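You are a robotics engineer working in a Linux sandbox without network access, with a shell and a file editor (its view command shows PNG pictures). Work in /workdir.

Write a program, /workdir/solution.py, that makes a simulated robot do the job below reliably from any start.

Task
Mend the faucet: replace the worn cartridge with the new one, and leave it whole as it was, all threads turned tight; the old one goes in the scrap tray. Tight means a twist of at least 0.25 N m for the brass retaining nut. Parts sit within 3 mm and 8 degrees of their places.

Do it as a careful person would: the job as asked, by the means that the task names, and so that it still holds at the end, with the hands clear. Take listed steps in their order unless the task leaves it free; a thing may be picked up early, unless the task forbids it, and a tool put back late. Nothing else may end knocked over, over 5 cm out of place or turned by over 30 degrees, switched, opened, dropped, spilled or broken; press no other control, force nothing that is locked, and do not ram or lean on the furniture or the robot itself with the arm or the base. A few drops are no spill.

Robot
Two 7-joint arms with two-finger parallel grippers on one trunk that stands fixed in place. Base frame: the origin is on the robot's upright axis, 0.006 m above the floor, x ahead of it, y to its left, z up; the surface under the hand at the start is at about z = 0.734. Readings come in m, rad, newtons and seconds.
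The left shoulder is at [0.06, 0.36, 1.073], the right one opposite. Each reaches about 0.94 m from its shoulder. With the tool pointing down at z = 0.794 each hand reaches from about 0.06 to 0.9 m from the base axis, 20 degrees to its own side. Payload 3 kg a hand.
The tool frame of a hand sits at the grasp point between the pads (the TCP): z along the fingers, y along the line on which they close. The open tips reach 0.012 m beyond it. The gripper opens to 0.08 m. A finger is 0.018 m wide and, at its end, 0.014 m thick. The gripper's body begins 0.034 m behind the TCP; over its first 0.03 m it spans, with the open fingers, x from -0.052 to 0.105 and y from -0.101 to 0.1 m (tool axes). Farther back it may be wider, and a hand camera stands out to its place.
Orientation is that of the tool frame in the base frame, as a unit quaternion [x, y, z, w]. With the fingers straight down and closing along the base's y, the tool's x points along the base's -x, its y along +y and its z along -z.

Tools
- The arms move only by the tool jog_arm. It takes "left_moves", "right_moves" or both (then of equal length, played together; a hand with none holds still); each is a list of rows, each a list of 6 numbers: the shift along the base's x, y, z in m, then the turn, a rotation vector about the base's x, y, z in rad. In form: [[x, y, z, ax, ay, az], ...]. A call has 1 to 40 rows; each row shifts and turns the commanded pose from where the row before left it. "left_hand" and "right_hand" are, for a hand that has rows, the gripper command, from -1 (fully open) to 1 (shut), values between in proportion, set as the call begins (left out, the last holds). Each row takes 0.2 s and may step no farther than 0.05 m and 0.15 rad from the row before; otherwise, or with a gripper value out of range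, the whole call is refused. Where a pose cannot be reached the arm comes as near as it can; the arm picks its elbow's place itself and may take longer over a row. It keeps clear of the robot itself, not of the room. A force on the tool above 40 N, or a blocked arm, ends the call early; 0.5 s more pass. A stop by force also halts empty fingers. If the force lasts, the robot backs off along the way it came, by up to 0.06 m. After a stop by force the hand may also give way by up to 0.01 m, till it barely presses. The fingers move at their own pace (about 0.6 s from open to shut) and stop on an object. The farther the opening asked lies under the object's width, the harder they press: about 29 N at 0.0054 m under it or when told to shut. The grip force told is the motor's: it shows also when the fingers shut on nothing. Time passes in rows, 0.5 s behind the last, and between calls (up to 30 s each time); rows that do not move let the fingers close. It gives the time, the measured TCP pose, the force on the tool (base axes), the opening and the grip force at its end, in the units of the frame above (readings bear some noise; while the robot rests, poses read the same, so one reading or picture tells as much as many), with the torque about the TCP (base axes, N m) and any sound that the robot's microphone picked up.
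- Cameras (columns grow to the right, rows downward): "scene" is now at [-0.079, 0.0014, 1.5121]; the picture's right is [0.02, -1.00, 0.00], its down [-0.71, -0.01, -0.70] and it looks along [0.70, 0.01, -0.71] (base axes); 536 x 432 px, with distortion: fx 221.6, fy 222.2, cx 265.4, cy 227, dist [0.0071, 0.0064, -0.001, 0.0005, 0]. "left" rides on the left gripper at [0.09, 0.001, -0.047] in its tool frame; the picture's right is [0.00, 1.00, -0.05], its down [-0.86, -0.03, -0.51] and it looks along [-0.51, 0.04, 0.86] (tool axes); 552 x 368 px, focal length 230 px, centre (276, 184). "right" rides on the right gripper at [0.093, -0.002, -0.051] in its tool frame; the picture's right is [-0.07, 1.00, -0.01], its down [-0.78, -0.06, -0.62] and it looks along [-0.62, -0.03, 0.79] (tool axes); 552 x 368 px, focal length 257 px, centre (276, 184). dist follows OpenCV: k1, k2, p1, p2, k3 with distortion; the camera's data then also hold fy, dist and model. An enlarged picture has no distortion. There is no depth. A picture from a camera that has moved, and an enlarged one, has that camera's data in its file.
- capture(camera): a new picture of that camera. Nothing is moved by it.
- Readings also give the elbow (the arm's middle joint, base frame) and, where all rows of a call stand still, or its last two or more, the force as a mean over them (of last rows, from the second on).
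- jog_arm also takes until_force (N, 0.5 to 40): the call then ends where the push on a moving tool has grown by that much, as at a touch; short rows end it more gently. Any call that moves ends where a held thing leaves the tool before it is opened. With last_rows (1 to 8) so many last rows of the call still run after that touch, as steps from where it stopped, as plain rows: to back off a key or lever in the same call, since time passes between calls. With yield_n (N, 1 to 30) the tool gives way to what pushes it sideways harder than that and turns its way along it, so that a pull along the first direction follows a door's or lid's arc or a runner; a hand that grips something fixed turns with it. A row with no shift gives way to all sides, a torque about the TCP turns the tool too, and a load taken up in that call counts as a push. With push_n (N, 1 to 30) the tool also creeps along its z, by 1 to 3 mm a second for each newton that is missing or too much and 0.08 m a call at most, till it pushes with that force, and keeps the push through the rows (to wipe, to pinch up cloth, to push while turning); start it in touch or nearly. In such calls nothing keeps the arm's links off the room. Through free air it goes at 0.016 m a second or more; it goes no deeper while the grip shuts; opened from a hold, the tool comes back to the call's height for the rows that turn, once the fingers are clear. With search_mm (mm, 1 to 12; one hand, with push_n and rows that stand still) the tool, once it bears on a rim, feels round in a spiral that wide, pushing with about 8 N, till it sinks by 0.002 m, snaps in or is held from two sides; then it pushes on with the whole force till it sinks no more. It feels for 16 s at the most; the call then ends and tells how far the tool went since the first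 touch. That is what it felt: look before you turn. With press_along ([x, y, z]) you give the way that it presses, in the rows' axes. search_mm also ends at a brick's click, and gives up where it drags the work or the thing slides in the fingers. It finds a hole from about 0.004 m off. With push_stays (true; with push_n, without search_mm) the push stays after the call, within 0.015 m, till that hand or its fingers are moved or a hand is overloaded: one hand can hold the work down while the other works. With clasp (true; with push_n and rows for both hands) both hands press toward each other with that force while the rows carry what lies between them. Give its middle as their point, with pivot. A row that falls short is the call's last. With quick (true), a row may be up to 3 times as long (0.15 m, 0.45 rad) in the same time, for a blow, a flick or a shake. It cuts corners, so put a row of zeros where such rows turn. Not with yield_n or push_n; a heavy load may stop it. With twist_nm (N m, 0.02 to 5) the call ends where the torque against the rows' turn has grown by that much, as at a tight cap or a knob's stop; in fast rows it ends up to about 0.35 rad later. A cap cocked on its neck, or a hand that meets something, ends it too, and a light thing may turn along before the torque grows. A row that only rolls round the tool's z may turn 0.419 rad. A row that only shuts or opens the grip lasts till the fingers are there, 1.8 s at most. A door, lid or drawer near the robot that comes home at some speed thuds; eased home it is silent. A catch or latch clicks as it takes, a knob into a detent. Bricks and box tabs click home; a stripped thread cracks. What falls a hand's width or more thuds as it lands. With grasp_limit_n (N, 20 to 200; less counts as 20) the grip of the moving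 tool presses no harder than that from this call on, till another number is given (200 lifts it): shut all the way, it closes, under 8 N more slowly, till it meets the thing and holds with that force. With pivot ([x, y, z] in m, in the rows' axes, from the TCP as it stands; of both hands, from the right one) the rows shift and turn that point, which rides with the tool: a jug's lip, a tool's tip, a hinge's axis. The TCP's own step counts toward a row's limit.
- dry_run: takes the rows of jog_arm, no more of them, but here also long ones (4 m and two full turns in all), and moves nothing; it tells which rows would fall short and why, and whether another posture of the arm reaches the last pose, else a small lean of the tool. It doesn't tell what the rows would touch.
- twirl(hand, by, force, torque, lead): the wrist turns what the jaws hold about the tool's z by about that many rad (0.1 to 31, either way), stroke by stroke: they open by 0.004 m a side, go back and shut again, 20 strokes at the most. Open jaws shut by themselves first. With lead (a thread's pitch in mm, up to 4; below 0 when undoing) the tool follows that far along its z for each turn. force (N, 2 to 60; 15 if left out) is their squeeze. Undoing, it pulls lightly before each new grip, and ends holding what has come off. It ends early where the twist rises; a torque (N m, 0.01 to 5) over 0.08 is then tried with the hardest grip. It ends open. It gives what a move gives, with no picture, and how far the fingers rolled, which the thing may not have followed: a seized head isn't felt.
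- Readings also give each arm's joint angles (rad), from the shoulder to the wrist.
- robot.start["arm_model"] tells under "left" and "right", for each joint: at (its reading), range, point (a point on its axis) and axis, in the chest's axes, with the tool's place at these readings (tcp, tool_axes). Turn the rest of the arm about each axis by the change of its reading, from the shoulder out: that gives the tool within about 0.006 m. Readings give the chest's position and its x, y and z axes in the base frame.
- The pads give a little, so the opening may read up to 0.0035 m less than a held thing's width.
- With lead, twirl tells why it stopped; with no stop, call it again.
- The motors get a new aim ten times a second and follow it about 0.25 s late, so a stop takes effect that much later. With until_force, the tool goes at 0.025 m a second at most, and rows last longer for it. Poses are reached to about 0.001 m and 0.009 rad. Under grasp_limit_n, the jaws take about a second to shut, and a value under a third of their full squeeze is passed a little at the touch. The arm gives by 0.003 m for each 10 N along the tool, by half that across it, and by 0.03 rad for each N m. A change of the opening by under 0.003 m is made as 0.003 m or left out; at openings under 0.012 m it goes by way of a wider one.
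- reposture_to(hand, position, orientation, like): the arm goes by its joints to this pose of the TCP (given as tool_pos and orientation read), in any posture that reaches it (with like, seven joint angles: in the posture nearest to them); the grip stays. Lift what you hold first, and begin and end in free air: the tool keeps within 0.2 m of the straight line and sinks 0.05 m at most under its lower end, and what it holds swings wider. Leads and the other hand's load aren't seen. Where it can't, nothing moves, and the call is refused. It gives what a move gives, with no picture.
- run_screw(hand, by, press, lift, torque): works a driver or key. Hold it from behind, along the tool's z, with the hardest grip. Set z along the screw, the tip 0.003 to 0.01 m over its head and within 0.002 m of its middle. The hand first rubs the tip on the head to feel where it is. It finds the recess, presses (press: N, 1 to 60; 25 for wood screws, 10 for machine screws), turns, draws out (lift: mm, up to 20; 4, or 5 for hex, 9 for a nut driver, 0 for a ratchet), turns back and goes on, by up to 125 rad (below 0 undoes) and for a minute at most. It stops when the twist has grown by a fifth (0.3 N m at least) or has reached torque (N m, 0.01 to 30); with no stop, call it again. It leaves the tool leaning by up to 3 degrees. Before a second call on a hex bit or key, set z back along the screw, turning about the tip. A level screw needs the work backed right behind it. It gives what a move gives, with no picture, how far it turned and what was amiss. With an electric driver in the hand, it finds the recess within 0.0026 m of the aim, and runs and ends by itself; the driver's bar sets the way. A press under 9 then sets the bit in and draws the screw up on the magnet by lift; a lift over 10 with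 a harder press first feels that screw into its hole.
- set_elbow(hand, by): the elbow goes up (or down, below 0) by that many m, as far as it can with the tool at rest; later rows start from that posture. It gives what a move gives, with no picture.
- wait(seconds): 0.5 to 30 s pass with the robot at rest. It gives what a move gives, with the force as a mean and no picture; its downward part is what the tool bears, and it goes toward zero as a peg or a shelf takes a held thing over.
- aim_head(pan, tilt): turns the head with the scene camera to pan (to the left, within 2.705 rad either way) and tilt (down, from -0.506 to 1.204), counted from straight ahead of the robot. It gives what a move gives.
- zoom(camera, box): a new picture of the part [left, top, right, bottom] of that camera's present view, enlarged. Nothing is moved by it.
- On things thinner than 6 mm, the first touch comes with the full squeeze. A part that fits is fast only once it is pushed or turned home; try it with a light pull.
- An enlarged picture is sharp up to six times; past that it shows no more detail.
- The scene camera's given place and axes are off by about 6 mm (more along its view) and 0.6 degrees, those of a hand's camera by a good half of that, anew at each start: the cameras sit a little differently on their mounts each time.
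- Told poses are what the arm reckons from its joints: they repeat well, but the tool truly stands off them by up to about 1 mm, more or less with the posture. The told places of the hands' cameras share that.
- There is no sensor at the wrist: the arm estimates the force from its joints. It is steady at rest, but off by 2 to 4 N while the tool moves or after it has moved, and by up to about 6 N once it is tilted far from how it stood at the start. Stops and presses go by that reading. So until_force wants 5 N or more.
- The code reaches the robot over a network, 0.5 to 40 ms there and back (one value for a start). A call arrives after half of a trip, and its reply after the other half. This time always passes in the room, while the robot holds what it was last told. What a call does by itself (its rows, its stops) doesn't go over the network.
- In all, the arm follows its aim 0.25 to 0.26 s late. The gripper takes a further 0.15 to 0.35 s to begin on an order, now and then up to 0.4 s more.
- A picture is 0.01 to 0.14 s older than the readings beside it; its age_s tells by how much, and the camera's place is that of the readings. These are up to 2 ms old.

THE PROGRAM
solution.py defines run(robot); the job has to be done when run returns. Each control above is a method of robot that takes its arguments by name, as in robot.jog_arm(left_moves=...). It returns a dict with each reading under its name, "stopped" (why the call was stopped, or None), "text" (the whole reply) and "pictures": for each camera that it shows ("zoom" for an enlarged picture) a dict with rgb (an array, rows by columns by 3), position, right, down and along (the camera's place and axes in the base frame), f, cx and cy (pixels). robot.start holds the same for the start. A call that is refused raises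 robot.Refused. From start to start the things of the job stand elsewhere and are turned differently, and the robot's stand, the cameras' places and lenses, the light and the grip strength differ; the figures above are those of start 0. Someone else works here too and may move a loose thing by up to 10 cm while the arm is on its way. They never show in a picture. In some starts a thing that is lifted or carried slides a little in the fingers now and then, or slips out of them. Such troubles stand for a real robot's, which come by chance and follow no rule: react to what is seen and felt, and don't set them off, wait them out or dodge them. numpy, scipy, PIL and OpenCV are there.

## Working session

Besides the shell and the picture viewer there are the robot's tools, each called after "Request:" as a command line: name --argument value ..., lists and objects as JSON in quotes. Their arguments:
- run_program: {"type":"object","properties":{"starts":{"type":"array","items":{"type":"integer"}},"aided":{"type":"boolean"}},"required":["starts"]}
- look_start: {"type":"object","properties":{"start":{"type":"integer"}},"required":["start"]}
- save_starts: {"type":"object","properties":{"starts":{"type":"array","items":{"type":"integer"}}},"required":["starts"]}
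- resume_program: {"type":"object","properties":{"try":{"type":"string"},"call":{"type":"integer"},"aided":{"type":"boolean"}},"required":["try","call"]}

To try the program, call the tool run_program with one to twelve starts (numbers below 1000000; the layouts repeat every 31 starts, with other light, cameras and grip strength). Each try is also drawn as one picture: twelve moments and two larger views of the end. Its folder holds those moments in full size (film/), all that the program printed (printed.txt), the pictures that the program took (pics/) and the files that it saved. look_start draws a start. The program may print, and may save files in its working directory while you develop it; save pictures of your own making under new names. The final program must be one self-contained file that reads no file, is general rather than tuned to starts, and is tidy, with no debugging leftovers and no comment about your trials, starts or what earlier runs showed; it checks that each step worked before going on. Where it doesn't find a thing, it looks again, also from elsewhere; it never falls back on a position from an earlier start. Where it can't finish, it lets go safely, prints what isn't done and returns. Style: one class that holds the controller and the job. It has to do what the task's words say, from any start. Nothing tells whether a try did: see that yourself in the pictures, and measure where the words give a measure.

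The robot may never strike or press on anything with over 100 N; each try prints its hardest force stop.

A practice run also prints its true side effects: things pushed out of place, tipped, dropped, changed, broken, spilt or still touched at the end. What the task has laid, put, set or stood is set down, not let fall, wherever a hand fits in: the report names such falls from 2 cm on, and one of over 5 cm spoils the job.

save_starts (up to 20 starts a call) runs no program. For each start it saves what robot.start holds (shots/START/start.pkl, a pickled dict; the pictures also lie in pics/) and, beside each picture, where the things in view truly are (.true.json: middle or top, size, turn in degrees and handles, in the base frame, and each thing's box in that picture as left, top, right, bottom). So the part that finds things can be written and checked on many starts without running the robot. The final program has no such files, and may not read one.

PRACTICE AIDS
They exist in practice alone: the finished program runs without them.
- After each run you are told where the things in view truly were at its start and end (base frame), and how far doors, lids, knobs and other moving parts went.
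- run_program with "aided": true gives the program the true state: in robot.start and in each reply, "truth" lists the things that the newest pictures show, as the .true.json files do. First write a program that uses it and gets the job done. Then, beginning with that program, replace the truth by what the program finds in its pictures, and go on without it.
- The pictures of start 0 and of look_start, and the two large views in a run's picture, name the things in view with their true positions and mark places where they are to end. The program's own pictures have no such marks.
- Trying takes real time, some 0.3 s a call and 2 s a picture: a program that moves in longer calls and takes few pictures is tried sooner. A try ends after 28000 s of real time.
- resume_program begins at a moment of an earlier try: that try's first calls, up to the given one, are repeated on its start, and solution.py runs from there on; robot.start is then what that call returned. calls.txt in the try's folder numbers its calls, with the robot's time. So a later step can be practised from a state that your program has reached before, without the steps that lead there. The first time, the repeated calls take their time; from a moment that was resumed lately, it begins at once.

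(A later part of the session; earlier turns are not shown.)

```bash
cd /workdir && grep -v '^$' runs/019_start0/printed.txt | awk '$3>178 || $4>178' | cut -c1-165 | sed 's/ \+/ /g' | awk '!/^screw/ || (NR%4==0) || /stopped/' | head -220
```

```text
go t 1.5 p [ 0.4497 -0.4204 1.1496] yaw 0.0 F [0.3, 0.3, -1.0] T [0.09, 0.11, 0.05] w 0.0801 0.0 | []
go t 4.5 p [0.6467 0.2998 1.0502] yaw -90.0 F [-1.1, -0.4, 1.5] T [0.0, -0.2, -0.01] w 0.0801 0.2 | []
go t 6.6 p [0.6669 0.2555 0.9339] yaw -93.2 F [2.1, 1.8, 0.9] T [-0.28, 0.15, -0.04] w 0.0801 0.0 | []
over t 10.3 p [ 0.647 -0.0132 0.9626] yaw 122.8 F [2.0, -1.3, -1.1] T [0.12, 0.1, 0.05] w 0.056 0.0 | []
down t 11.6 p [ 0.6472 -0.0132 0.8966] yaw 122.5 F [0.9, -0.7, 0.1] T [0.09, 0.05, 0.04] w 0.056 0.1 | []
settle t 12.3 p [ 0.6472 -0.0142 0.8963] yaw 122.5 F [1.0, 0.4, -0.4] T [-0.1, 0.09, 0.18] w 0.056 0.1 | []
settle t 13.0 p [ 0.6473 -0.014 0.8974] yaw 122.5 F [0.2, -0.3, -1.0] T [0.04, 0.05, 0.19] w 0.056 0.1 | []
settle t 13.7 p [ 0.6473 -0.014 0.8974] yaw 122.5 F [0.0, -0.3, -1.1] T [0.03, 0.03, 0.18] w 0.056 0.1 | []
grip t 15.2 p [ 0.6475 -0.0141 0.8972] yaw 122.5 F [-2.1, -2.7, -0.9] T [0.15, -0.01, 0.1] w 0.035 29.1 | []
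up t 17.2 p [ 0.6478 -0.0143 0.9627] yaw 122.5 F [1.1, 0.7, -1.3] T [-0.18, 0.11, 0.02] w 0.035 29.3 | ['heard: pop']
 T kitchen faucet [0.631, 0.008, 0.794] [0.251, 0.181, 0.119] -92.0 0 [0.734, 0.853]
 T new cartridge [0.692, -0.226, 0.777] [0.037, 0.037, 0.077] -162.0 0 [0.738, 0.815]
 T dome cover [0.647, -0.014, 0.854] [0.056, 0.056, 0.042] -92.0 0 [0.833, 0.875]
 T faucet lever [0.629, 0.017, 0.961] [0.095, 0.075, 0.027] -92.0 0 [0.947, 0.974]
 T worn cartridge [0.647, -0.014, 0.861] [0.037, 0.037, 0.077] -92.0 0 [0.823, 0.9]
 T scrap tray [0.623, 0.239, 0.752] [0.146, 0.103, 0.035] -80.0 0 [0.734, 0.769]
 T white parts tray [0.686, -0.218, 0.743] [0.116, 0.1, 0.018] -87.0 0 [0.734, 0.752]
 T faucet leaflet [0.945, -0.008, 0.867] [0.42, 0.193, 0.265] -93.0 0 [0.734, 0.999]
 T red bumper box [0.512, -0.374, 0.746] [0.066, 0.043, 0.024] -72.0 0 [0.734, 0.758]
 T brass retaining nut [0.647, -0.014, 0.852] [0.05, 0.05, 0.034] -92.0 0 [0.835, 0.869]
over t 21.0 p [ 0.4703 -0.1888 0.9627] yaw 0.5 F [0.0, 1.7, -2.9] T [-0.23, -0.1, -0.01] w 0.035 29.5 | []
down t 23.7 p [ 0.4705 -0.1892 0.7551] yaw 0.0 F [1.2, -1.4, -2.0] T [0.11, 0.05, 0.03] w 0.035 28.7 | []
set t 25.2 p [ 0.4704 -0.1887 0.7532] yaw 0.0 F [2.0, 0.4, 4.7] T [-0.15, 0.14, -0.03] w 0.035 29.0 | []
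grip t 26.9 p [ 0.4701 -0.1885 0.7531] yaw 0.0 F [1.4, 0.8, -1.3] T [-0.07, -0.05, -0.04] w 0.056 0.1 | []
up t 31.9 p [ 0.4697 -0.1889 0.9618] yaw 0.0 F [1.7, -0.4, -1.7] T [0.05, 0.02, -0.01] w 0.056 0.0 | []
over t 33.9 p [ 0.6478 -0.013 0.9618] yaw 23.1 F [0.2, 0.0, -1.6] T [-0.07, 0.01, -0.01] w 0.0801 0.1 | []
down t 35.4 p [ 0.6475 -0.0135 0.867 ] yaw 23.0 F [0.6, 0.0, -0.9] T [-0.13, 0.03, 0.03] w 0.0801 0.2 | []
settle t 36.1 p [ 0.6478 -0.0134 0.8684] yaw 23.0 F [0.6, -0.8, -1.8] T [0.05, 0.05, 0.03] w 0.0801 0.2 | []
settle t 36.9 p [ 0.6476 -0.0144 0.8686] yaw 23.0 F [-0.2, -1.7, -1.5] T [0.11, 0.02, 0.07] w 0.0801 0.1 | []
grip t 38.7 p [ 0.6475 -0.014 0.8687] yaw 23.0 F [0.9, 1.2, -1.2] T [0.11, 0.05, 0.02] w 0.0549 28.4 | []
 T faucet lever [0.511, -0.189, 0.748] [0.095, 0.075, 0.027] 151.0 0 [0.734, 0.761]
up t 41.3 p [ 0.6475 -0.015 0.9624] yaw 23.0 F [0.8, -0.6, -2.1] T [0.0, 0.08, 0.07] w 0.0549 28.1 | ['heard: pop']
over t 43.1 p [ 0.4501 -0.0691 0.9611] yaw 23.0 F [1.2, -0.6, -0.4] T [0.13, 0.02, 0.06] w 0.0549 28.8 | []
down t 45.6 p [ 0.4503 -0.0694 0.7715] yaw 23.0 F [1.0, -1.2, -1.0] T [0.11, 0.08, 0.08] w 0.0549 28.5 | []
set t 47.1 p [ 0.4507 -0.0693 0.7694] yaw 23.0 F [-0.6, -2.6, 7.5] T [0.23, 0.18, 0.09] w 0.0549 27.9 | []
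grip t 48.5 p [ 0.4506 -0.0694 0.767 ] yaw 23.0 F [1.1, -0.3, -1.4] T [0.14, 0.15, 0.0] w 0.0798 0.1 | []
up t 53.0 p [ 0.4497 -0.0694 0.9616] yaw 23.0 F [1.3, -0.5, -1.8] T [0.04, 0.14, 0.03] w 0.0798 0.2 | []
over t 56.1 p [ 0.6482 -0.0137 0.9615] yaw -78.1 F [0.8, -1.2, -1.4] T [0.04, 0.11, -0.03] w 0.0648 0.0 | []
down t 57.6 p [ 0.648 -0.0139 0.8665] yaw -77.9 F [0.1, -1.0, -0.9] T [0.07, -0.09, 0.01] w 0.0648 0.0 | []
settle t 58.3 p [ 0.647 -0.0137 0.8687] yaw -77.9 F [0.7, 0.6, -1.6] T [-0.02, 0.13, 0.01] w 0.0648 0.2 | []
settle t 59.0 p [ 0.648 -0.014 0.8687] yaw -77.9 F [0.9, 0.4, -1.1] T [-0.05, 0.14, 0.0] w 0.0648 0.0 | []
settle t 59.8 p [ 0.6477 -0.0145 0.8684] yaw -77.9 F [0.1, -0.2, -0.7] T [-0.06, 0.04, 0.12] w 0.0648 0.1 | []
grip t 61.6 p [ 0.6476 -0.0144 0.8683] yaw -77.9 F [-1.3, -0.8, -1.0] T [0.1, -0.42, 0.13] w 0.0479 29.0 | []
 T dome cover [0.45, -0.069, 0.755] [0.056, 0.056, 0.042] -90.0 0 [0.734, 0.776]
stroke t 65.2 p [ 0.6475 -0.0142 0.8695] yaw -137.7 F [0.0, -0.9, -2.0] T [0.2, -0.08, 0.1] w 0.0479 28.6 | []
pull t 66.3 p [ 0.6475 -0.0142 0.8695] yaw -137.9 F [1.8, 1.4, -11.0] T [-0.2, -0.03, 0.06] w 0.0479 29.4 | []
back t 67.2 p [ 0.6475 -0.0142 0.8695] yaw -137.9 F [0.3, -0.2, -4.3] T [-0.05, -0.05, 0.01] w 0.0479 29.0 | []
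grip t 68.3 p [ 0.6475 -0.0142 0.8696] yaw -137.9 F [0.5, -0.6, -2.3] T [0.05, -0.05, 0.05] w 0.0648 0.1 | []
return t 71.8 p [ 0.6472 -0.014 0.8698] yaw -78.0 F [1.1, -1.4, -1.7] T [0.22, 0.09, -0.04] w 0.0648 0.1 | []
grip t 73.6 p [ 0.6476 -0.0143 0.8698] yaw -77.8 F [-0.6, -2.0, 0.2] T [0.06, 0.12, -0.04] w 0.0479 28.7 | []
stroke t 77.1 p [ 0.6475 -0.0144 0.8714] yaw -137.5 F [0.9, -1.9, -1.0] T [0.24, 0.07, 0.03] w 0.0479 28.7 | []
pull t 78.3 p [ 0.6475 -0.0144 0.8714] yaw -137.8 F [2.8, -0.1, -10.1] T [0.27, 0.0, 0.05] w 0.0479 29.6 | []
back t 79.2 p [ 0.6475 -0.0144 0.8714] yaw -137.8 F [0.5, -2.0, -2.2] T [0.22, 0.1, 0.03] w 0.0479 29.3 | []
grip t 80.3 p [ 0.6475 -0.0144 0.8714] yaw -137.8 F [0.9, -1.9, -1.3] T [0.23, 0.08, 0.0] w 0.0648 0.1 | []
return t 83.8 p [ 0.6479 -0.0142 0.8719] yaw -78.2 F [-0.3, -0.7, -1.8] T [0.08, -0.17, 0.08] w 0.0648 0.1 | []
grip t 85.6 p [ 0.6476 -0.0144 0.8712] yaw -78.0 F [-0.9, -0.2, -1.8] T [0.0, -0.08, 0.03] w 0.0479 28.9 | []
stroke t 89.1 p [ 0.6473 -0.0141 0.8726] yaw -137.5 F [1.0, -1.1, -1.4] T [0.09, 0.1, 0.05] w 0.0479 29.3 | []
pull t 90.2 p [ 0.6473 -0.0145 0.8765] yaw -137.8 F [1.8, -0.1, -1.7] T [0.0, 0.11, -0.05] w 0.0479 28.5 | []
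up t 92.6 p [ 0.6474 -0.015 0.9616] yaw -137.9 F [-0.5, 0.1, -1.7] T [-0.08, -0.13, 0.15] w 0.0479 29.3 | []
go t 96.5 p [ 0.6469 -0.012 0.9621] yaw 86.3 F [0.7, -0.8, -1.3] T [0.01, 0.04, 0.09] w 0.0479 29.1 | []
over t 98.6 p [0.4399 0.0409 0.9615] yaw 23.1 F [0.3, -0.6, -2.5] T [0.04, 0.05, 0.14] w 0.0479 29.1 | []
down t 101.1 p [0.44 0.0413 0.7703] yaw 23.3 F [0.2, -0.2, -1.9] T [0.07, -0.09, 0.12] w 0.0479 28.9 | []
set t 102.6 p [0.4402 0.0415 0.7679] yaw 23.3 F [1.9, 0.1, 1.6] T [-0.1, 0.26, 0.08] w 0.0479 28.9 | []
grip t 103.9 p [0.4402 0.0413 0.7657] yaw 23.3 F [1.5, 0.4, -0.6] T [0.01, 0.02, 0.08] w 0.0798 0.1 | []
up t 108.5 p [0.4403 0.0412 0.9618] yaw 23.3 F [0.0, -0.1, -2.3] T [0.0, -0.21, 0.06] w 0.0798 0.0 | []
over t 110.2 p [ 0.6486 -0.0124 0.9624] yaw 23.3 F [0.2, -1.0, -2.2] T [0.02, -0.02, 0.05] w 0.0399 0.1 | []
down t 111.5 p [ 0.6478 -0.0123 0.8865] yaw 23.3 F [2.3, -0.6, 0.4] T [0.06, 0.18, 0.02] w 0.0399 0.1 | []
settle t 112.2 p [ 0.6478 -0.0144 0.8874] yaw 23.3 F [1.0, -0.4, -0.6] T [0.06, 0.01, 0.0] w 0.0399 0.1 | []
settle t 112.9 p [ 0.6478 -0.0144 0.8873] yaw 23.3 F [1.1, -0.6, -0.4] T [0.08, 0.03, 0.0] w 0.0399 0.0 | []
settle t 113.6 p [ 0.6465 -0.0134 0.8874] yaw 23.3 F [-0.3, -1.5, 0.1] T [0.12, -0.14, 0.01] w 0.0399 0.0 | []
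grip t 115.1 p [ 0.6469 -0.0136 0.888 ] yaw 23.2 F [1.8, -1.7, 1.0] T [0.02, -0.09, -0.01] w 0.0105 29.0 | []
 T worn cartridge [0.647, -0.014, 0.862] [0.037, 0.037, 0.077] -92.0 0 [0.823, 0.901]
out t 115.9 p [ 0.6469 -0.0136 0.888 ] yaw 23.3 F [2.0, -0.6, -5.2] T [0.06, -0.15, 0.01] w 0.0105 29.8 | []
out t 116.6 p [ 0.6467 -0.0137 0.8904] yaw 23.3 F [-0.2, 0.4, -10.3] T [-0.09, -0.08, 0.11] w 0.0105 29.4 | []
out t 117.3 p [ 0.6466 -0.0139 0.8941] yaw 23.3 F [2.4, -0.2, -7.9] T [-0.04, 0.17, 0.04] w 0.0105 29.1 | []
out t 118.1 p [ 0.6467 -0.0137 0.8995] yaw 23.3 F [-0.6, 0.2, -7.3] T [-0.13, -0.1, 0.04] w 0.0105 29.2 | []
out t 118.8 p [ 0.6466 -0.0139 0.9034] yaw 23.3 F [-0.8, 0.1, -5.3] T [-0.12, -0.12, 0.01] w 0.0105 29.1 | []
out t 119.5 p [ 0.6468 -0.0138 0.9062] yaw 23.3 F [1.1, 0.1, -6.7] T [0.0, 0.12, -0.04] w 0.0105 29.3 | []
out t 120.2 p [ 0.6473 -0.0137 0.9108] yaw 23.2 F [1.1, -0.6, -2.1] T [0.06, -0.01, 0.01] w 0.0105 29.0 | []
out t 120.9 p [ 0.6471 -0.0139 0.9135] yaw 23.2 F [2.2, 0.2, -2.6] T [0.01, 0.2, 0.04] w 0.0105 28.7 | []
out t 121.6 p [ 0.647 -0.0143 0.9165] yaw 23.2 F [2.4, 0.3, -1.9] T [-0.06, 0.24, -0.01] w 0.0105 28.9 | []
out t 122.3 p [ 0.6468 -0.0141 0.9192] yaw 23.2 F [0.9, 0.8, -2.2] T [-0.17, 0.0, 0.01] w 0.0105 28.6 | []
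up t 123.9 p [ 0.6468 -0.014 0.9617] yaw 23.2 F [0.4, -0.6, -1.5] T [0.01, 0.03, 0.1] w 0.0105 29.0 | []
 T worn cartridge [0.647, -0.014, 0.936] [0.037, 0.037, 0.077] -93.0 0 [0.897, 0.974]
over t 126.0 p [0.42 0.1514 0.9619] yaw 23.2 F [0.4, -0.7, -1.2] T [0.08, -0.03, 0.05] w 0.0105 29.2 | []
down t 128.4 p [0.4205 0.1515 0.8018] yaw 23.2 F [0.2, -0.9, -1.3] T [0.08, -0.11, 0.04] w 0.0105 29.2 | []
set t 129.7 p [0.4206 0.1517 0.7989] yaw 23.3 F [1.2, 0.3, 1.4] T [-0.07, 0.12, 0.09] w 0.0105 28.6 | []
grip t 131.0 p [0.4206 0.1517 0.7978] yaw 23.3 F [1.2, 0.6, -0.7] T [-0.14, 0.13, 0.08] w 0.0403 0.1 | []
up t 134.9 p [0.4202 0.1518 0.963 ] yaw 23.3 F [1.5, -1.1, -1.0] T [0.07, 0.02, 0.05] w 0.0403 0.1 | []
over t 138.0 p [ 0.693 -0.2255 0.9625] yaw 23.2 F [1.6, -0.2, -2.0] T [0.0, 0.19, 0.0] w 0.0403 0.2 | []
down t 140.3 p [ 0.6929 -0.2248 0.8021] yaw 23.2 F [1.9, -0.3, -0.9] T [-0.03, 0.07, 0.05] w 0.0403 0.1 | []
settle t 141.0 p [ 0.6919 -0.2269 0.8036] yaw 23.3 F [-0.2, -0.3, -1.2] T [0.06, -0.15, 0.04] w 0.0403 0.0 | []
settle t 141.7 p [ 0.6917 -0.2258 0.8023] yaw 23.2 F [-0.3, -0.5, -2.7] T [0.08, -0.19, -0.01] w 0.0403 0.0 | []
settle t 142.4 p [ 0.6929 -0.2269 0.8033] yaw 23.3 F [0.2, -0.7, -0.6] T [0.1, -0.05, 0.01] w 0.0403 0.2 | []
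grip t 143.8 p [ 0.6929 -0.227 0.8032] yaw 23.3 F [0.2, -0.7, -0.7] T [0.08, -0.06, 0.0] w 0.0101 29.1 | []
up t 147.5 p [ 0.6923 -0.2268 0.9638] yaw 23.3 F [0.5, 0.5, -1.7] T [-0.16, -0.02, -0.06] w 0.0105 29.1 | []
go t 149.3 p [ 0.6475 -0.0129 0.963 ] yaw 23.3 F [0.2, -0.2, -2.1] T [-0.03, -0.06, 0.1] w 0.0105 29.1 | []
 T new cartridge [0.647, -0.013, 0.937] [0.037, 0.037, 0.077] -162.0 0 [0.898, 0.976]
go t 150.5 p [ 0.6477 -0.0128 0.9141] yaw 23.2 F [0.7, -0.1, -2.4] T [0.01, 0.05, 0.13] w 0.0105 28.8 | []
settle t 151.2 p [ 0.6475 -0.0146 0.9146] yaw 23.3 F [0.3, -0.4, -2.5] T [0.12, 0.02, -0.02] w 0.0105 29.1 | []
settle t 151.9 p [ 0.6475 -0.0146 0.9145] yaw 23.3 F [0.6, -0.3, -2.6] T [0.1, 0.04, -0.01] w 0.0105 28.9 | []
settle t 152.7 p [ 0.6477 -0.0134 0.9143] yaw 23.2 F [-0.2, -1.3, -2.6] T [0.17, -0.08, -0.02] w 0.0105 29.2 | []
creep t 153.4 p [ 0.6473 -0.0136 0.913 ] yaw 23.3 F [0.3, -0.9, -1.9] T [0.12, -0.03, 0.04] w 0.0105 29.1 | []
creep t 154.1 p [ 0.6477 -0.0137 0.9113] yaw 23.3 F [0.0, -0.2, -0.8] T [0.04, -0.05, 0.11] w 0.0105 29.0 | []
creep t 154.8 p [ 0.6477 -0.0135 0.9089] yaw 23.3 F [1.1, -0.9, -1.6] T [0.07, 0.06, 0.07] w 0.0105 29.2 | []
creep t 155.5 p [ 0.6478 -0.0135 0.9077] yaw 23.3 F [-0.5, -2.1, 1.6] T [0.11, -0.1, 0.07] w 0.0105 29.5 | []
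creep t 156.2 p [ 0.6478 -0.0135 0.9077] yaw 23.3 F [-1.5, -2.7, 5.1] T [0.09, -0.07, 0.08] w 0.0105 28.7 | []
creep t 156.9 p [ 0.6479 -0.0134 0.9077] yaw 23.3 F [-2.2, -3.2, 8.6] T [0.01, 0.02, 0.07] w 0.0105 28.8 | []
creep t 157.7 p [ 0.6484 -0.0132 0.9071] yaw 23.3 F [-2.8, -2.9, 9.5] T [-0.04, 0.1, 0.09] w 0.0105 28.4 | []
creep t 158.4 p [ 0.6485 -0.0129 0.9051] yaw 23.3 F [-2.5, -4.3, 10.9] T [0.02, 0.09, 0.08] w 0.0105 29.1 | []
creep t 159.1 p [ 0.6485 -0.0133 0.9032] yaw 23.3 F [-2.6, -2.6, 10.3] T [0.08, 0.11, 0.09] w 0.0105 29.2 | []
creep t 159.8 p [ 0.6485 -0.0129 0.9021] yaw 23.3 F [-1.4, -3.8, 13.2] T [0.03, 0.09, 0.06] w 0.0105 29.6 | []
creep t 160.5 p [ 0.6484 -0.013 0.9019] yaw 23.3 F [-1.1, -3.4, 15.7] T [0.09, 0.17, 0.03] w 0.0105 29.0 | []
creep t 161.2 p [ 0.6492 -0.0132 0.8999] yaw 23.3 F [-2.8, -2.6, 16.5] T [-0.02, 0.16, 0.12] w 0.0105 28.7 | []
creep t 161.9 p [ 0.6493 -0.0132 0.8978] yaw 23.3 F [-1.4, -2.5, 15.5] T [-0.12, 0.1, 0.1] w 0.0105 29.4 | []
creep t 162.7 p [ 0.6492 -0.0131 0.8955] yaw 23.3 F [-1.2, -1.0, 15.3] T [-0.21, 0.0, 0.09] w 0.0105 29.2 | []
creep t 163.4 p [ 0.6493 -0.0131 0.8945] yaw 23.3 F [-2.0, -1.8, 15.0] T [-0.04, -0.01, 0.04] w 0.0105 28.9 | []
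creep t 164.1 p [ 0.6493 -0.0131 0.8923] yaw 23.3 F [-1.2, -1.6, 16.1] T [-0.13, 0.14, 0.09] w 0.0105 29.0 | []
creep t 164.8 p [ 0.6493 -0.0133 0.8904] yaw 23.3 F [-1.4, -2.4, 16.1] T [-0.1, 0.14, 0.0] w 0.0105 29.1 | []
creep t 165.5 p [ 0.6493 -0.0129 0.888 ] yaw 23.3 F [-1.0, -1.7, 15.2] T [-0.13, 0.17, 0.03] w 0.0105 29.4 | []
creep t 166.2 p [ 0.6493 -0.0129 0.8879] yaw 23.4 F [-2.3, -2.7, 18.7] T [-0.13, 0.18, 0.05] w 0.0105 28.7 | []
creep t 167.0 p [ 0.6493 -0.0129 0.8879] yaw 23.4 F [-3.8, -3.7, 22.7] T [-0.16, 0.22, 0.04] w 0.0105 29.2 | []
creep t 167.7 p [ 0.6493 -0.0129 0.8879] yaw 23.4 F [-5.6, -5.0, 26.1] T [-0.11, 0.18, 0.04] w 0.0105 29.0 | []
creep t 168.4 p [ 0.6493 -0.0129 0.8878] yaw 23.4 F [-7.4, -6.2, 29.7] T [-0.12, 0.14, 0.05] w 0.0105 28.8 | []
creep t 169.1 p [ 0.6494 -0.0129 0.8877] yaw 23.4 F [-9.1, -6.6, 33.8] T [-0.16, 0.15, 0.04] w 0.0105 29.0 | []
unload t 169.8 p [ 0.6496 -0.0127 0.8878] yaw 23.3 F [-0.7, -2.0, 0.6] T [-0.1, -0.12, 0.14] w 0.0105 29.1 | []
grip t 171.5 p [ 0.6496 -0.0121 0.8872] yaw 23.0 F [1.4, 0.1, -0.2] T [-0.11, 0.06, -0.05] w 0.0563 0.1 | []
 T new cartridge [0.648, -0.014, 0.862] [0.037, 0.037, 0.077] -163.0 2 [0.823, 0.901]
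up t 173.7 p [ 0.6509 -0.0118 0.9634] yaw 23.0 F [-1.0, 0.1, -1.7] T [-0.02, -0.19, 0.08] w 0.0563 0.1 | []
over t 175.4 p [0.441 0.042 0.9633] yaw 23.0 F [0.3, -1.9, -2.8] T [0.12, -0.09, -0.04] w 0.0801 0.1 | []
down t 177.9 p [0.4406 0.043 0.7679] yaw 23.0 F [-0.2, -0.4, -1.1] T [-0.1, -0.01, 0.02] w 0.0801 0.1 | []
settle t 178.6 p [0.4406 0.0412 0.7677] yaw 23.0 F [0.0, 0.4, -1.3] T [-0.04, -0.07, 0.09] w 0.0801 0.0 | []
settle t 179.3 p [0.4397 0.0412 0.7675] yaw 23.0 F [0.3, -0.1, -1.6] T [-0.03, -0.03, 0.1] w 0.0801 0.1 | []
settle t 180.1 p [0.4405 0.042 0.7671] yaw 23.0 F [1.4, 0.2, -1.7] T [-0.03, -0.05, 0.04] w 0.0801 0.1 | []
grip t 181.9 p [0.4405 0.042 0.7671] yaw 23.0 F [1.3, 0.5, -1.6] T [-0.06, -0.05, 0.02] w 0.0479 29.1 | []
up t 186.4 p [0.4408 0.0419 0.9634] yaw 23.0 F [1.4, -2.7, -3.3] T [0.17, 0.06, -0.05] w 0.0479 29.0 | []
go t 189.4 p [ 0.6483 -0.0135 0.9627] yaw 114.4 F [0.5, -0.6, -3.2] T [-0.04, 0.05, 0.13] w 0.0479 29.0 | []
go t 192.7 p [ 0.6483 -0.0135 0.9631] yaw -136.6 F [-0.5, -0.1, -2.9] T [-0.1, -0.07, 0.04] w 0.0479 29.0 | []
 T brass retaining nut [0.649, -0.013, 0.947] [0.05, 0.05, 0.034] 89.0 0 [0.93, 0.964]
 T worn cartridge [0.421, 0.152, 0.773] [0.037, 0.037, 0.077] -93.0 0 [0.734, 0.811]
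go t 194.1 p [ 0.6479 -0.0131 0.9008] yaw -136.1 F [0.9, 0.2, -1.7] T [-0.03, 0.04, -0.03] w 0.0479 29.4 | []
settle t 194.8 p [ 0.6479 -0.0144 0.9017] yaw -136.2 F [1.4, 0.3, -2.0] T [0.0, 0.07, 0.06] w 0.0479 28.6 | []
settle t 195.5 p [ 0.6469 -0.0144 0.9015] yaw -136.1 F [0.7, 0.3, -1.5] T [-0.02, 0.03, 0.1] w 0.0479 29.1 | []
settle t 196.2 p [ 0.6477 -0.0144 0.9011] yaw -136.2 F [0.9, 0.3, -2.9] T [-0.06, 0.09, 0.06] w 0.0479 29.0 | []
go t 197.6 p [ 0.6478 -0.0144 0.8823] yaw -136.1 F [2.1, 0.4, -1.9] T [0.01, 0.25, 0.02] w 0.0479 29.0 | []
settle t 198.3 p [ 0.6478 -0.0143 0.8825] yaw -136.2 F [2.3, 0.3, -1.9] T [0.02, 0.28, 0.02] w 0.0479 29.0 | []
settle t 199.0 p [ 0.647 -0.0134 0.8821] yaw -136.1 F [1.1, 0.7, -0.8] T [-0.13, 0.05, -0.02] w 0.0479 29.1 | []
settle t 199.7 p [ 0.648 -0.0145 0.8831] yaw -136.2 F [-0.5, -0.3, -2.0] T [-0.03, -0.02, 0.1] w 0.0479 29.3 | []
creep t 200.4 p [ 0.6479 -0.0144 0.8816] yaw -136.1 F [-0.8, -0.5, -1.2] T [0.07, -0.05, 0.07] w 0.0479 29.8 | []
creep t 201.1 p [ 0.6477 -0.0144 0.8803] yaw -136.1 F [-0.2, -0.8, -0.9] T [0.08, -0.11, 0.06] w 0.0479 28.8 | []
creep t 201.8 p [ 0.6477 -0.0144 0.8801] yaw -136.2 F [0.0, -0.8, -0.9] T [0.08, -0.1, 0.06] w 0.0479 29.3 | []
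creep t 202.6 p [ 0.6477 -0.0144 0.8788] yaw -136.1 F [-0.3, -1.2, -2.6] T [0.14, -0.13, 0.14] w 0.0479 29.2 | []
creep t 203.3 p [ 0.6479 -0.0142 0.8774] yaw -136.1 F [0.0, -1.1, -1.4] T [0.07, 0.01, 0.1] w 0.0479 29.1 | []
creep t 204.0 p [ 0.648 -0.0142 0.8772] yaw -136.1 F [0.2, -1.3, -1.3] T [0.11, 0.02, 0.11] w 0.0479 28.8 | []
creep t 204.7 p [ 0.6481 -0.0142 0.8759] yaw -136.1 F [0.6, -1.3, -2.2] T [0.15, -0.01, 0.05] w 0.0479 29.2 | []
creep t 205.4 p [ 0.6478 -0.0142 0.8743] yaw -136.1 F [-0.1, -1.4, -0.6] T [0.16, -0.02, 0.08] w 0.0479 28.8 | []
creep t 206.1 p [ 0.6479 -0.0141 0.8731] yaw -136.1 F [0.1, -0.6, -1.4] T [0.1, -0.03, 0.06] w 0.0479 29.3 | []
creep t 206.8 p [ 0.648 -0.0141 0.873 ] yaw -136.1 F [0.1, -0.8, -1.4] T [0.12, -0.04, 0.07] w 0.0479 28.9 | []
creep t 207.6 p [ 0.6476 -0.0145 0.872 ] yaw -136.2 F [-1.6, -2.8, -0.4] T [0.2, -0.05, 0.08] w 0.0479 29.4 | []
creep t 208.3 p [ 0.6476 -0.0145 0.872 ] yaw -136.1 F [-0.4, -1.9, 1.3] T [0.22, -0.04, 0.05] w 0.0479 28.6 | []
creep t 209.0 p [ 0.6476 -0.0145 0.872 ] yaw -136.2 F [-1.1, -3.1, 4.3] T [0.2, -0.02, 0.09] w 0.0479 28.3 | []
creep t 209.7 p [ 0.6476 -0.0145 0.872 ] yaw -136.1 F [-1.5, -3.5, 6.2] T [0.2, 0.02, 0.07] w 0.0479 29.8 | []
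 T new cartridge [0.648, -0.014, 0.862] [0.037, 0.037, 0.077] -163.0 1 [0.823, 0.901]
 T brass retaining nut [0.648, -0.014, 0.856] [0.05, 0.05, 0.034] 89.0 0 [0.839, 0.873]
screw 80 t 213.4 p [ 0.6476 -0.0141 0.8716] yaw 143.7 F [-1.2, -2.8, 4.1] T [0.01, -0.03, 0.02] w 0.0479 29.6 | []
screw 160 t 217.2 p [ 0.6477 -0.0141 0.8713] yaw 63.6 F [0.0, 0.9, 2.3] T [-0.03, -0.03, 0.03] w 0.0479 28.9 | []
screw 240 t 220.8 p [ 0.6478 -0.0144 0.871 ] yaw -16.3 F [-1.3, -2.5, 2.8] T [0.09, -0.08, 0.09] w 0.0479 28.6 | []
 T brass retaining nut [0.648, -0.014, 0.854] [0.05, 0.05, 0.034] 149.0 0 [0.837, 0.871]
grip t 225.3 p [ 0.6476 -0.0144 0.8706] yaw -76.4 F [1.4, 1.5, -1.6] T [-0.3, 0.07, 0.1] w 0.0648 0.1 | []
return t 228.8 p [ 0.6477 -0.0146 0.8686] yaw -136.0 F [0.3, -0.7, -0.6] T [0.04, -0.02, -0.01] w 0.0648 0.1 | []
grip t 230.6 p [ 0.6476 -0.0143 0.8686] yaw -136.1 F [-0.2, 0.8, -1.6] T [-0.1, -0.11, 0.05] w 0.0479 29.0 | []
screw 320 t 231.6 p [ 0.6476 -0.0143 0.8685] yaw -156.2 F [0.2, -2.1, -1.7] T [0.25, 0.04, 0.05] w 0.0479 29.0 | []
screw 400 t 236.7 p [ 0.6476 -0.0142 0.8681] yaw 123.9 F [0.5, 2.1, -3.9] T [0.15, -0.51, 0.06] w 0.0479 28.4 | []
screw 480 t 240.4 p [ 0.6478 -0.0142 0.8676] yaw 43.5 F [-0.5, -0.6, -5.0] T [0.2, 0.13, 0.06] w 0.0479 29.0 | []
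screw 560 t 244.1 p [ 0.6478 -0.0143 0.8673] yaw -36.4 F [1.7, -0.5, -4.9] T [-0.25, 0.41, 0.11] w 0.0479 29.6 | []
 T brass retaining nut [0.648, -0.014, 0.853] [0.05, 0.05, 0.034] -152.0 0 [0.836, 0.87]
grip t 248.0 p [ 0.6476 -0.0144 0.8679] yaw -76.0 F [1.3, -0.4, -0.1] T [0.04, 0.18, 0.02] w 0.0648 0.0 | []
return t 251.5 p [ 0.6478 -0.0151 0.8683] yaw -136.0 F [0.3, 0.2, -1.1] T [-0.07, -0.05, -0.02] w 0.0648 0.1 | []
grip t 253.1 p [ 0.6473 -0.0147 0.8683] yaw -136.1 F [-0.1, 0.3, -0.3] T [-0.12, -0.38, 0.13] w 0.0479 28.8 | []
screw 640 t 254.9 p [ 0.6472 -0.0145 0.8681] yaw -176.4 F [1.2, -0.2, -0.8] T [-0.06, 0.1, -0.06] w 0.0479 29.4 | []
screw 720 t 258.6 p [ 0.6476 -0.0139 0.868 ] yaw 103.6 F [0.2, 2.6, -1.4] T [-0.02, -0.09, 0.09] w 0.0479 29.1 | []
screw 800 t 263.0 p [ 0.648 -0.0142 0.8676] yaw 23.8 F [0.1, 2.3, -4.1] T [-0.19, -0.04, -0.1] w 0.0479 29.1 | []
screw 880 t 266.8 p [ 0.6479 -0.0145 0.8673] yaw -56.1 F [0.4, 0.8, -6.4] T [0.01, -0.38, 0.13] w 0.0479 29.0 | []
screw 900 t 268.1 p [ 0.6478 -0.0145 0.8673] yaw -75.1 F [-0.1, 0.4, -0.5] T [-0.3, 0.53, 0.12] w 0.0479 29.4 | ['stopped in row 2 (right hand): the torque grew by 
 T new cartridge [0.648, -0.014, 0.861] [0.037, 0.037, 0.077] -163.0 0 [0.823, 0.9]
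 T brass retaining nut [0.648, -0.014, 0.852] [0.05, 0.05, 0.034] -90.0 0 [0.835, 0.869]
more t 269.3 p [ 0.6478 -0.0145 0.8673] yaw -75.3 F [-1.7, -0.4, -0.6] T [0.03, -0.72, 0.39] w 0.0479 29.1 | []
more t 271.1 p [ 0.6477 -0.0144 0.8672] yaw -76.0 F [0.6, 0.2, 1.8] T [-0.18, 0.54, 0.58] w 0.0479 28.7 | []
more t 272.4 p [ 0.6477 -0.0144 0.8672] yaw -76.8 F [0.3, -0.5, 2.4] T [-0.12, 0.39, 0.85] w 0.0479 29.2 | []
more t 273.5 p [ 0.6477 -0.0144 0.8671] yaw -77.7 F [0.1, -0.3, 2.4] T [-0.06, 0.2, 0.89] w 0.0479 28.9 | []
grip t 274.8 p [ 0.6475 -0.0146 0.8659] yaw -79.1 F [1.0, -0.7, -0.9] T [0.05, -0.02, 0.09] w 0.0648 0.0 | []
up t 277.3 p [ 0.6472 -0.015 0.9619] yaw -79.1 F [0.5, -0.3, -1.5] T [-0.11, -0.02, -0.02] w 0.0648 0.0 | []
go t 281.6 p [ 0.6473 -0.0155 0.9625] yaw 68.8 F [0.7, -0.3, -2.3] T [0.08, 0.06, -0.06] w 0.0648 0.0 | []
over t 283.5 p [ 0.4501 -0.0702 0.9622] yaw 23.0 F [0.6, 0.3, -1.0] T [-0.09, -0.05, -0.01] w 0.0798 0.0 | []
down t 286.0 p [ 0.4511 -0.0699 0.7682] yaw 23.0 F [-0.1, -1.0, -0.5] T [0.02, -0.11, 0.06] w 0.0798 0.0 | []
settle t 286.8 p [ 0.45 -0.0687 0.7697] yaw 23.0 F [0.9, -0.2, -1.2] T [-0.07, 0.09, 0.1] w 0.0798 0.0 | []
settle t 287.5 p [ 0.4506 -0.0695 0.7692] yaw 23.0 F [-0.3, 0.0, -1.2] T [0.01, -0.07, 0.06] w 0.0798 0.0 | []
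grip t 289.3 p [ 0.4512 -0.0703 0.7693] yaw 23.0 F [0.5, -0.6, -0.9] T [0.01, -0.07, 0.07] w 0.0549 28.8 | []
up t 293.8 p [ 0.4508 -0.07 0.9614] yaw 23.0 F [0.1, -0.3, -2.7] T [0.05, -0.11, -0.01] w 0.0549 29.0 | []
go t 295.5 p [ 0.6476 -0.0145 0.9608] yaw 23.0 F [-1.7, -0.8, -1.7] T [0.0, -0.2, 0.1] w 0.0549 29.0 | []
 T brass retaining nut [0.648, -0.014, 0.852] [0.05, 0.05, 0.034] -92.0 0 [0.835, 0.869]
 T dome cover [0.648, -0.014, 0.947] [0.056, 0.056, 0.042] -89.0 0 [0.926, 0.968]
go t 296.7 p [ 0.6478 -0.015 0.9058] yaw 23.0 F [0.4, -0.3, 0.4] T [0.04, -0.02, 0.06] w 0.0549 29.1 | []
settle t 297.4 p [ 0.6467 -0.0139 0.9064] yaw 23.0 F [-0.2, -0.4, -0.2] T [0.01, -0.17, -0.04] w 0.0549 29.0 | []
settle t 298.1 p [ 0.6476 -0.0137 0.9073] yaw 23.0 F [0.5, -1.0, -0.8] T [0.06, -0.02, -0.02] w 0.0549 29.0 | []
settle t 298.8 p [ 0.6476 -0.0149 0.9084] yaw 23.0 F [1.3, -0.8, -2.1] T [0.07, 0.14, 0.14] w 0.0549 28.8 | []
creep t 299.6 p [ 0.6477 -0.0148 0.9063] yaw 23.0 F [1.0, 0.1, -1.2] T [-0.09, -0.01, 0.03] w 0.0549 28.9 | []
creep t 300.3 p [ 0.6477 -0.0147 0.9036] yaw 23.0 F [1.7, 0.4, -2.0] T [-0.13, 0.08, -0.03] w 0.0549 29.2 | []
creep t 301.0 p [ 0.6479 -0.0149 0.9026] yaw 23.0 F [1.4, -0.5, -2.7] T [0.04, 0.11, 0.08] w 0.0549 28.9 | []
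creep t 301.7 p [ 0.648 -0.0148 0.8975] yaw 23.0 F [-0.7, -0.5, -1.4] T [-0.06, -0.08, 0.16] w 0.0549 28.8 | []
creep t 302.4 p [ 0.6481 -0.0148 0.8927] yaw 23.0 F [0.2, -0.6, -0.7] T [-0.01, 0.02, 0.13] w 0.0549 29.1 | []
creep t 303.1 p [ 0.6482 -0.0145 0.8874] yaw 23.0 F [-0.1, -1.8, -1.4] T [0.06, 0.01, 0.05] w 0.0549 29.1 | []
creep t 303.9 p [ 0.648 -0.0145 0.8817] yaw 23.0 F [0.3, -0.4, -0.4] T [-0.07, 0.01, 0.07] w 0.0549 28.9 | []
creep t 304.6 p [ 0.648 -0.0145 0.8772] yaw 23.0 F [0.7, -0.4, -0.9] T [0.05, -0.02, 0.08] w 0.0549 28.8 | []
creep t 305.3 p [ 0.6483 -0.0147 0.8756] yaw 23.0 F [-0.6, -0.3, -1.6] T [0.04, -0.2, 0.08] w 0.0549 29.4 | []
creep t 306.0 p [ 0.6482 -0.0145 0.8753] yaw 23.0 F [-0.5, 0.5, -1.6] T [-0.12, -0.21, 0.07] w 0.0549 29.1 | []
creep t 306.7 p [ 0.6481 -0.0146 0.8743] yaw 23.0 F [0.9, -0.6, -0.9] T [-0.04, -0.01, -0.06] w 0.0549 29.0 | []
creep t 307.4 p [ 0.648 -0.0146 0.8731] yaw 23.0 F [1.2, 0.4, -0.3] T [-0.11, 0.08, -0.04] w 0.0549 28.9 | []
creep t 308.1 p [ 0.648 -0.0146 0.872 ] yaw 23.0 F [1.1, -0.3, 0.1] T [0.02, 0.08, 0.01] w 0.0549 28.8 | []
creep t 308.9 p [ 0.6478 -0.0145 0.8709] yaw 23.0 F [0.3, -1.1, -1.0] T [0.14, 0.02, -0.02] w 0.0549 28.9 | []
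```

```bash
cd /workdir && f(){ grep -v '^$' $1 | sed 's/ \+/ /g; s/T \[[^]]*\]//; s/yaw [-0-9.]* //' | cut -c1-130; }; f runs/019_start0/printed.txt | tail -78 | awk 'NR<22 || NR>36' | awk '!/^creep/ || NR%2==0 || /heard/'; echo; f runs/019_start62/printed.txt | tail -88 | awk '!/^(creep|settle)/ || NR%3==0 || /heard|stopped/'; grep -E "^(more|screw.*stopped)" runs/019_start{62,93}/printed.txt | cut -d: -f2- | cut -c1-220
```

```text
settle t 298.8 p [ 0.6476 -0.0149 0.9084] F [1.3, -0.8, -2.1]  w 0.0549 28.8 | []
creep t 299.6 p [ 0.6477 -0.0148 0.9063] F [1.0, 0.1, -1.2]  w 0.0549 28.9 | []
creep t 301.0 p [ 0.6479 -0.0149 0.9026] F [1.4, -0.5, -2.7]  w 0.0549 28.9 | []
creep t 302.4 p [ 0.6481 -0.0148 0.8927] F [0.2, -0.6, -0.7]  w 0.0549 29.1 | []
creep t 303.9 p [ 0.648 -0.0145 0.8817] F [0.3, -0.4, -0.4]  w 0.0549 28.9 | []
creep t 305.3 p [ 0.6483 -0.0147 0.8756] F [-0.6, -0.3, -1.6]  w 0.0549 29.4 | []
creep t 306.7 p [ 0.6481 -0.0146 0.8743] F [0.9, -0.6, -0.9]  w 0.0549 29.0 | []
creep t 308.1 p [ 0.648 -0.0146 0.872 ] F [1.1, -0.3, 0.1]  w 0.0549 28.8 | []
creep t 309.6 p [ 0.6478 -0.0145 0.871 ] F [0.4, -1.1, -0.9]  w 0.0549 28.6 | []
creep t 311.0 p [ 0.6482 -0.0144 0.8695] F [0.3, -1.1, 0.5]  w 0.0549 29.0 | []
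creep t 312.4 p [ 0.6483 -0.0144 0.8694] F [-0.5, -0.5, 4.1]  w 0.0549 29.5 | []
unload t 323.9 p [ 0.6487 -0.014 0.8656] F [0.9, 1.0, 2.7]  w 0.0546 28.4 | []
grip t 325.6 p [ 0.6487 -0.0141 0.8657] F [1.5, -0.6, -0.5]  w 0.0794 0.2 | []
up t 328.1 p [ 0.6486 -0.0146 0.9618] F [1.3, -0.6, -0.4]  w 0.0794 0.1 | []
over t 330.1 p [ 0.4699 -0.1894 0.9612] F [0.9, -0.5, -0.5]  w 0.0556 0.1 | []
down t 332.8 p [ 0.4703 -0.1889 0.7499] F [0.8, 1.8, -0.3]  w 0.0556 0.1 | []
grip t 334.6 p [ 0.4704 -0.1894 0.7498] F [-0.4, 1.9, -0.7]  w 0.035 28.8 | []
up t 339.5 p [ 0.4696 -0.1896 0.9608] F [0.4, 0.5, -3.5]  w 0.035 29.2 | []
go t 343.2 p [ 0.6479 -0.0153 0.9609] F [-0.3, 0.3, -2.5]  w 0.035 29.2 | []
 T faucet lever [0.626, 0.018, 0.949] [0.095, 0.075, 0.027] -90.0 14 [0.921, 0.977]
go t 344.4 p [ 0.6473 -0.015 0.9155] F [0.6, 1.0, -1.7]  w 0.035 29.5 | []
settle t 345.1 p [ 0.6478 -0.0142 0.9175] F [0.4, -0.3, -0.7]  w 0.035 28.5 | []
settle t 345.8 p [ 0.6481 -0.0146 0.9177] F [0.1, -0.4, -1.8]  w 0.035 28.5 | []
settle t 346.6 p [ 0.6471 -0.0146 0.9175] F [-0.5, -1.0, -1.4]  w 0.035 29.4 | []
creep t 348.0 p [ 0.6475 -0.0141 0.9144] F [-0.7, -1.0, -0.7]  w 0.035 29.0 | []
creep t 349.4 p [ 0.6479 -0.0152 0.9116] F [2.0, -0.5, 1.3]  w 0.035 29.0 | []
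creep t 350.8 p [ 0.648 -0.0152 0.9115] F [-0.9, -2.6, 9.3]  w 0.035 29.0 | []
creep t 352.3 p [ 0.648 -0.0152 0.9115] F [-2.2, -3.5, 12.9]  w 0.035 29.0 | []
creep t 353.7 p [ 0.6481 -0.0153 0.9113] F [-3.6, -4.3, 16.5]  w 0.035 29.1 | []
creep t 355.1 p [ 0.6484 -0.0152 0.9106] F [-4.1, -4.6, 17.9]  w 0.035 28.8 | []
creep t 356.6 p [ 0.6481 -0.0148 0.9083] F [-5.4, -4.7, 17.8]  w 0.035 28.8 | []
creep t 358.0 p [ 0.6484 -0.0151 0.9079] F [-6.5, -5.6, 19.8]  w 0.035 29.3 | []
creep t 359.4 p [ 0.6485 -0.0152 0.9076] F [-7.9, -6.6, 23.1]  w 0.035 29.0 | []
creep t 360.9 p [ 0.6483 -0.0152 0.9071] F [-6.4, -6.9, 25.9]  w 0.035 29.0 | []
creep t 362.3 p [ 0.6485 -0.0153 0.9067] F [-7.0, -7.3, 27.5]  w 0.0353 29.2 | []
creep t 363.7 p [ 0.6487 -0.0157 0.9062] F [-9.5, -10.4, 32.0]  w 0.0353 28.9 | []
 T faucet lever [0.628, 0.017, 0.9] [0.095, 0.075, 0.027] -92.0 11 [0.874, 0.925]
unload t 364.4 p [ 0.6488 -0.0158 0.9062] F [-0.8, 1.5, 2.6]  w 0.0353 28.9 | []
grip t 366.2 p [ 0.6488 -0.0158 0.9061] F [-0.5, 0.7, -1.6]  w 0.0563 0.1 | []
up t 367.9 p [ 0.6485 -0.0165 0.962 ] F [0.5, -0.2, -1.2]  w 0.0563 0.1 | []
 T faucet lever [0.628, 0.017, 0.9] [0.095, 0.075, 0.027] -91.0 11 [0.875, 0.924]

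creep t 304.7 p [ 0.6467 -0.0141 0.901 ] F [-0.1, -0.4, 0.5]  w 0.055 41.9 | []
creep t 306.9 p [ 0.647 -0.0138 0.8866] F [0.2, -0.1, 0.0]  w 0.055 42.1 | []
creep t 309.1 p [ 0.6467 -0.0141 0.8747] F [1.5, -0.6, 1.0]  w 0.055 41.4 | []
creep t 311.2 p [ 0.6468 -0.014 0.8727] F [1.0, 1.3, -0.1]  w 0.055 41.8 | []
creep t 313.4 p [ 0.6474 -0.0137 0.8701] F [0.2, 0.3, 2.5]  w 0.055 41.1 | []
creep t 315.6 p [ 0.6477 -0.0135 0.87 ] F [-0.4, -0.5, 7.9]  w 0.055 41.8 | []
creep t 317.7 p [ 0.6477 -0.0137 0.8699] F [-0.6, -0.2, 13.3]  w 0.055 42.1 | []
creep t 319.9 p [ 0.6477 -0.0143 0.8688] F [-3.6, -1.1, 15.2]  w 0.0549 41.8 | ['heard: snap']
creep t 322.1 p [ 0.6479 -0.0142 0.8683] F [-4.5, -2.3, 20.1]  w 0.055 41.4 | []
creep t 324.2 p [ 0.6484 -0.0136 0.8661] F [-3.6, -2.8, 21.9]  w 0.0549 41.4 | []
creep t 326.4 p [ 0.6485 -0.0136 0.8661] F [-2.1, -2.4, 24.0]  w 0.0549 41.9 | []
 T dome cover [0.648, -0.014, 0.854] [0.056, 0.056, 0.042] -91.0 0 [0.833, 0.875]
unload t 327.9 p [ 0.6485 -0.0136 0.866 ] F [-1.0, 0.0, 5.4]  w 0.0548 41.7 | []
grip t 329.6 p [ 0.6485 -0.0137 0.8661] F [1.2, 0.6, 1.0]  w 0.0798 0.1 | []
up t 332.2 p [ 0.6487 -0.014 0.9621] F [0.6, -0.2, -0.3]  w 0.0798 0.1 | []
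over t 334.1 p [ 0.4701 -0.1889 0.9621] F [0.3, 0.2, 1.7]  w 0.0558 0.1 | []
down t 336.8 p [ 0.4705 -0.1883 0.7506] F [-0.9, -0.3, 0.9]  w 0.0558 0.0 | []
settle t 338.3 p [ 0.4698 -0.1889 0.7523] F [-0.7, 0.6, 0.3]  w 0.0558 0.1 | []
grip t 340.1 p [ 0.4699 -0.189 0.7524] F [-0.8, 0.8, 0.5]  w 0.0348 42.0 | []
up t 345.0 p [ 0.4693 -0.1888 0.9631] F [0.1, 0.2, -1.9]  w 0.0348 42.0 | []
go t 348.7 p [ 0.6467 -0.0134 0.9634] F [-0.7, -1.3, -1.9]  w 0.0348 41.8 | []
 T faucet lever [0.624, 0.022, 0.944] [0.095, 0.075, 0.027] -93.0 26 [0.906, 0.983]
 T faucet lever [0.624, 0.022, 0.944] [0.095, 0.075, 0.027] -94.0 26 [0.906, 0.983]
go t 349.9 p [ 0.6469 -0.0131 0.9174] F [1.5, 0.7, -0.2]  w 0.0348 42.3 | []
settle t 352.1 p [ 0.6482 -0.0145 0.9176] F [0.0, -1.0, -1.5]  w 0.0348 41.7 | []
creep t 354.3 p [ 0.6483 -0.0145 0.9138] F [-0.6, -0.9, 4.8]  w 0.0348 41.6 | []
creep t 356.5 p [ 0.6481 -0.0136 0.9114] F [-2.2, -1.0, 6.8]  w 0.0345 40.5 | []
creep t 358.6 p [ 0.6477 -0.013 0.9093] F [-1.0, -0.8, 9.8]  w 0.0343 39.1 | []
creep t 360.8 p [ 0.6471 -0.0125 0.9077] F [-2.8, -0.9, 12.5]  w 0.034 38.1 | []
creep t 363.0 p [ 0.647 -0.0124 0.9074] F [-4.2, -1.4, 17.8]  w 0.0339 38.3 | []
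creep t 365.1 p [ 0.6469 -0.0119 0.9064] F [-8.9, -3.4, 21.5]  w 0.0339 37.9 | []
creep t 367.3 p [ 0.6463 -0.0115 0.9054] F [-9.6, -2.1, 24.3]  w 0.0339 38.2 | []
creep t 369.5 p [ 0.6459 -0.0106 0.9022] F [-8.0, 0.7, 24.1]  w 0.034 38.2 | []
creep t 371.6 p [ 0.646 -0.0102 0.899 ] F [-9.3, 0.8, 23.2]  w 0.0339 38.5 | []
creep t 373.9 p [ 0.646 -0.01 0.8959] F [-8.9, -0.5, 22.1]  w 0.0338 38.0 | []
 T faucet lever [0.64, 0.012, 0.863] [0.095, 0.075, 0.027] -135.0 78 [0.801, 0.925]
unload t 376.1 p [ 0.6461 -0.0089 0.8947] F [0.5, -1.0, 1.0]  w 0.034 38.3 | []
grip t 377.4 p [ 0.6462 -0.009 0.8958] F [0.2, -0.3, 0.7]  w 0.0559 0.1 | []
up t 379.4 p [ 0.646 -0.0096 0.9636] F [0.5, 0.6, -1.0]  w 0.0559 0.1 | []
 T faucet lever [0.632, 0.093, 0.752] [0.095, 0.075, 0.027] 115.0 7 [0.731, 0.772]
screw 900 t 268.9 p [ 0.6478 -0.0143  0.8681] yaw -75.3 F [-2.1, -3.2, 0.0] T [0.33, -0.42, -0.15] w 0.0479 42.2 | ['stopped in row 2 (right hand): the torque grew by the amount asked; the commanded pose is now the measu
more t 270.8 p [ 0.6478 -0.0143  0.8682] yaw -75.5 F [-0.9, -3.3, 3.4] T [0.04, 0.7, 0.46] w 0.0479 42.2 | []
more t 271.9 p [ 0.6477 -0.0142  0.8681] yaw -76.0 F [-0.6, -3.0, 5.0] T [0.03, 0.63, 0.65] w 0.0479 42.0 | []
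more t 273.0 p [ 0.6477 -0.0142  0.8681] yaw -76.9 F [-0.7, -2.1, 5.6] T [-0.07, 0.69, 0.75] w 0.0479 41.7 | []
more t 274.2 p [ 0.6477 -0.0142  0.868 ] yaw -77.8 F [-2.5, -2.7, 6.6] T [-0.06, -0.07, 0.76] w 0.0479 42.1 | []
screw 900 t 274.4 p [ 0.6473 -0.0146  0.8706] yaw -75.2 F [3.6, 1.8, -0.7] T [-0.34, 1.22, -0.06] w 0.0476 41.1 | ['stopped in row 2 (right hand): the torque grew by the amount asked; the commanded pose is now the measur
more t 275.8 p [ 0.6473 -0.0146  0.8706] yaw -75.3 F [-1.8, 0.3, -0.4] T [0.25, -1.38, -0.1] w 0.0476 40.7 | []
more t 276.9 p [ 0.647  -0.0146  0.8706] yaw -76.1 F [6.9, 0.6, -2.5] T [0.33, -0.26, 0.08] w 0.0476 41.1 | []
more t 278.0 p [ 0.647  -0.0146  0.8706] yaw -76.9 F [2.7, -0.4, -1.2] T [-0.11, 1.32, 0.48] w 0.0476 40.8 | []
more t 279.2 p [ 0.6469 -0.0146  0.8706] yaw -78.1 F [1.0, -2.0, 0.4] T [0.12, 1.18, 0.61] w 0.0476 40.8 | []
```

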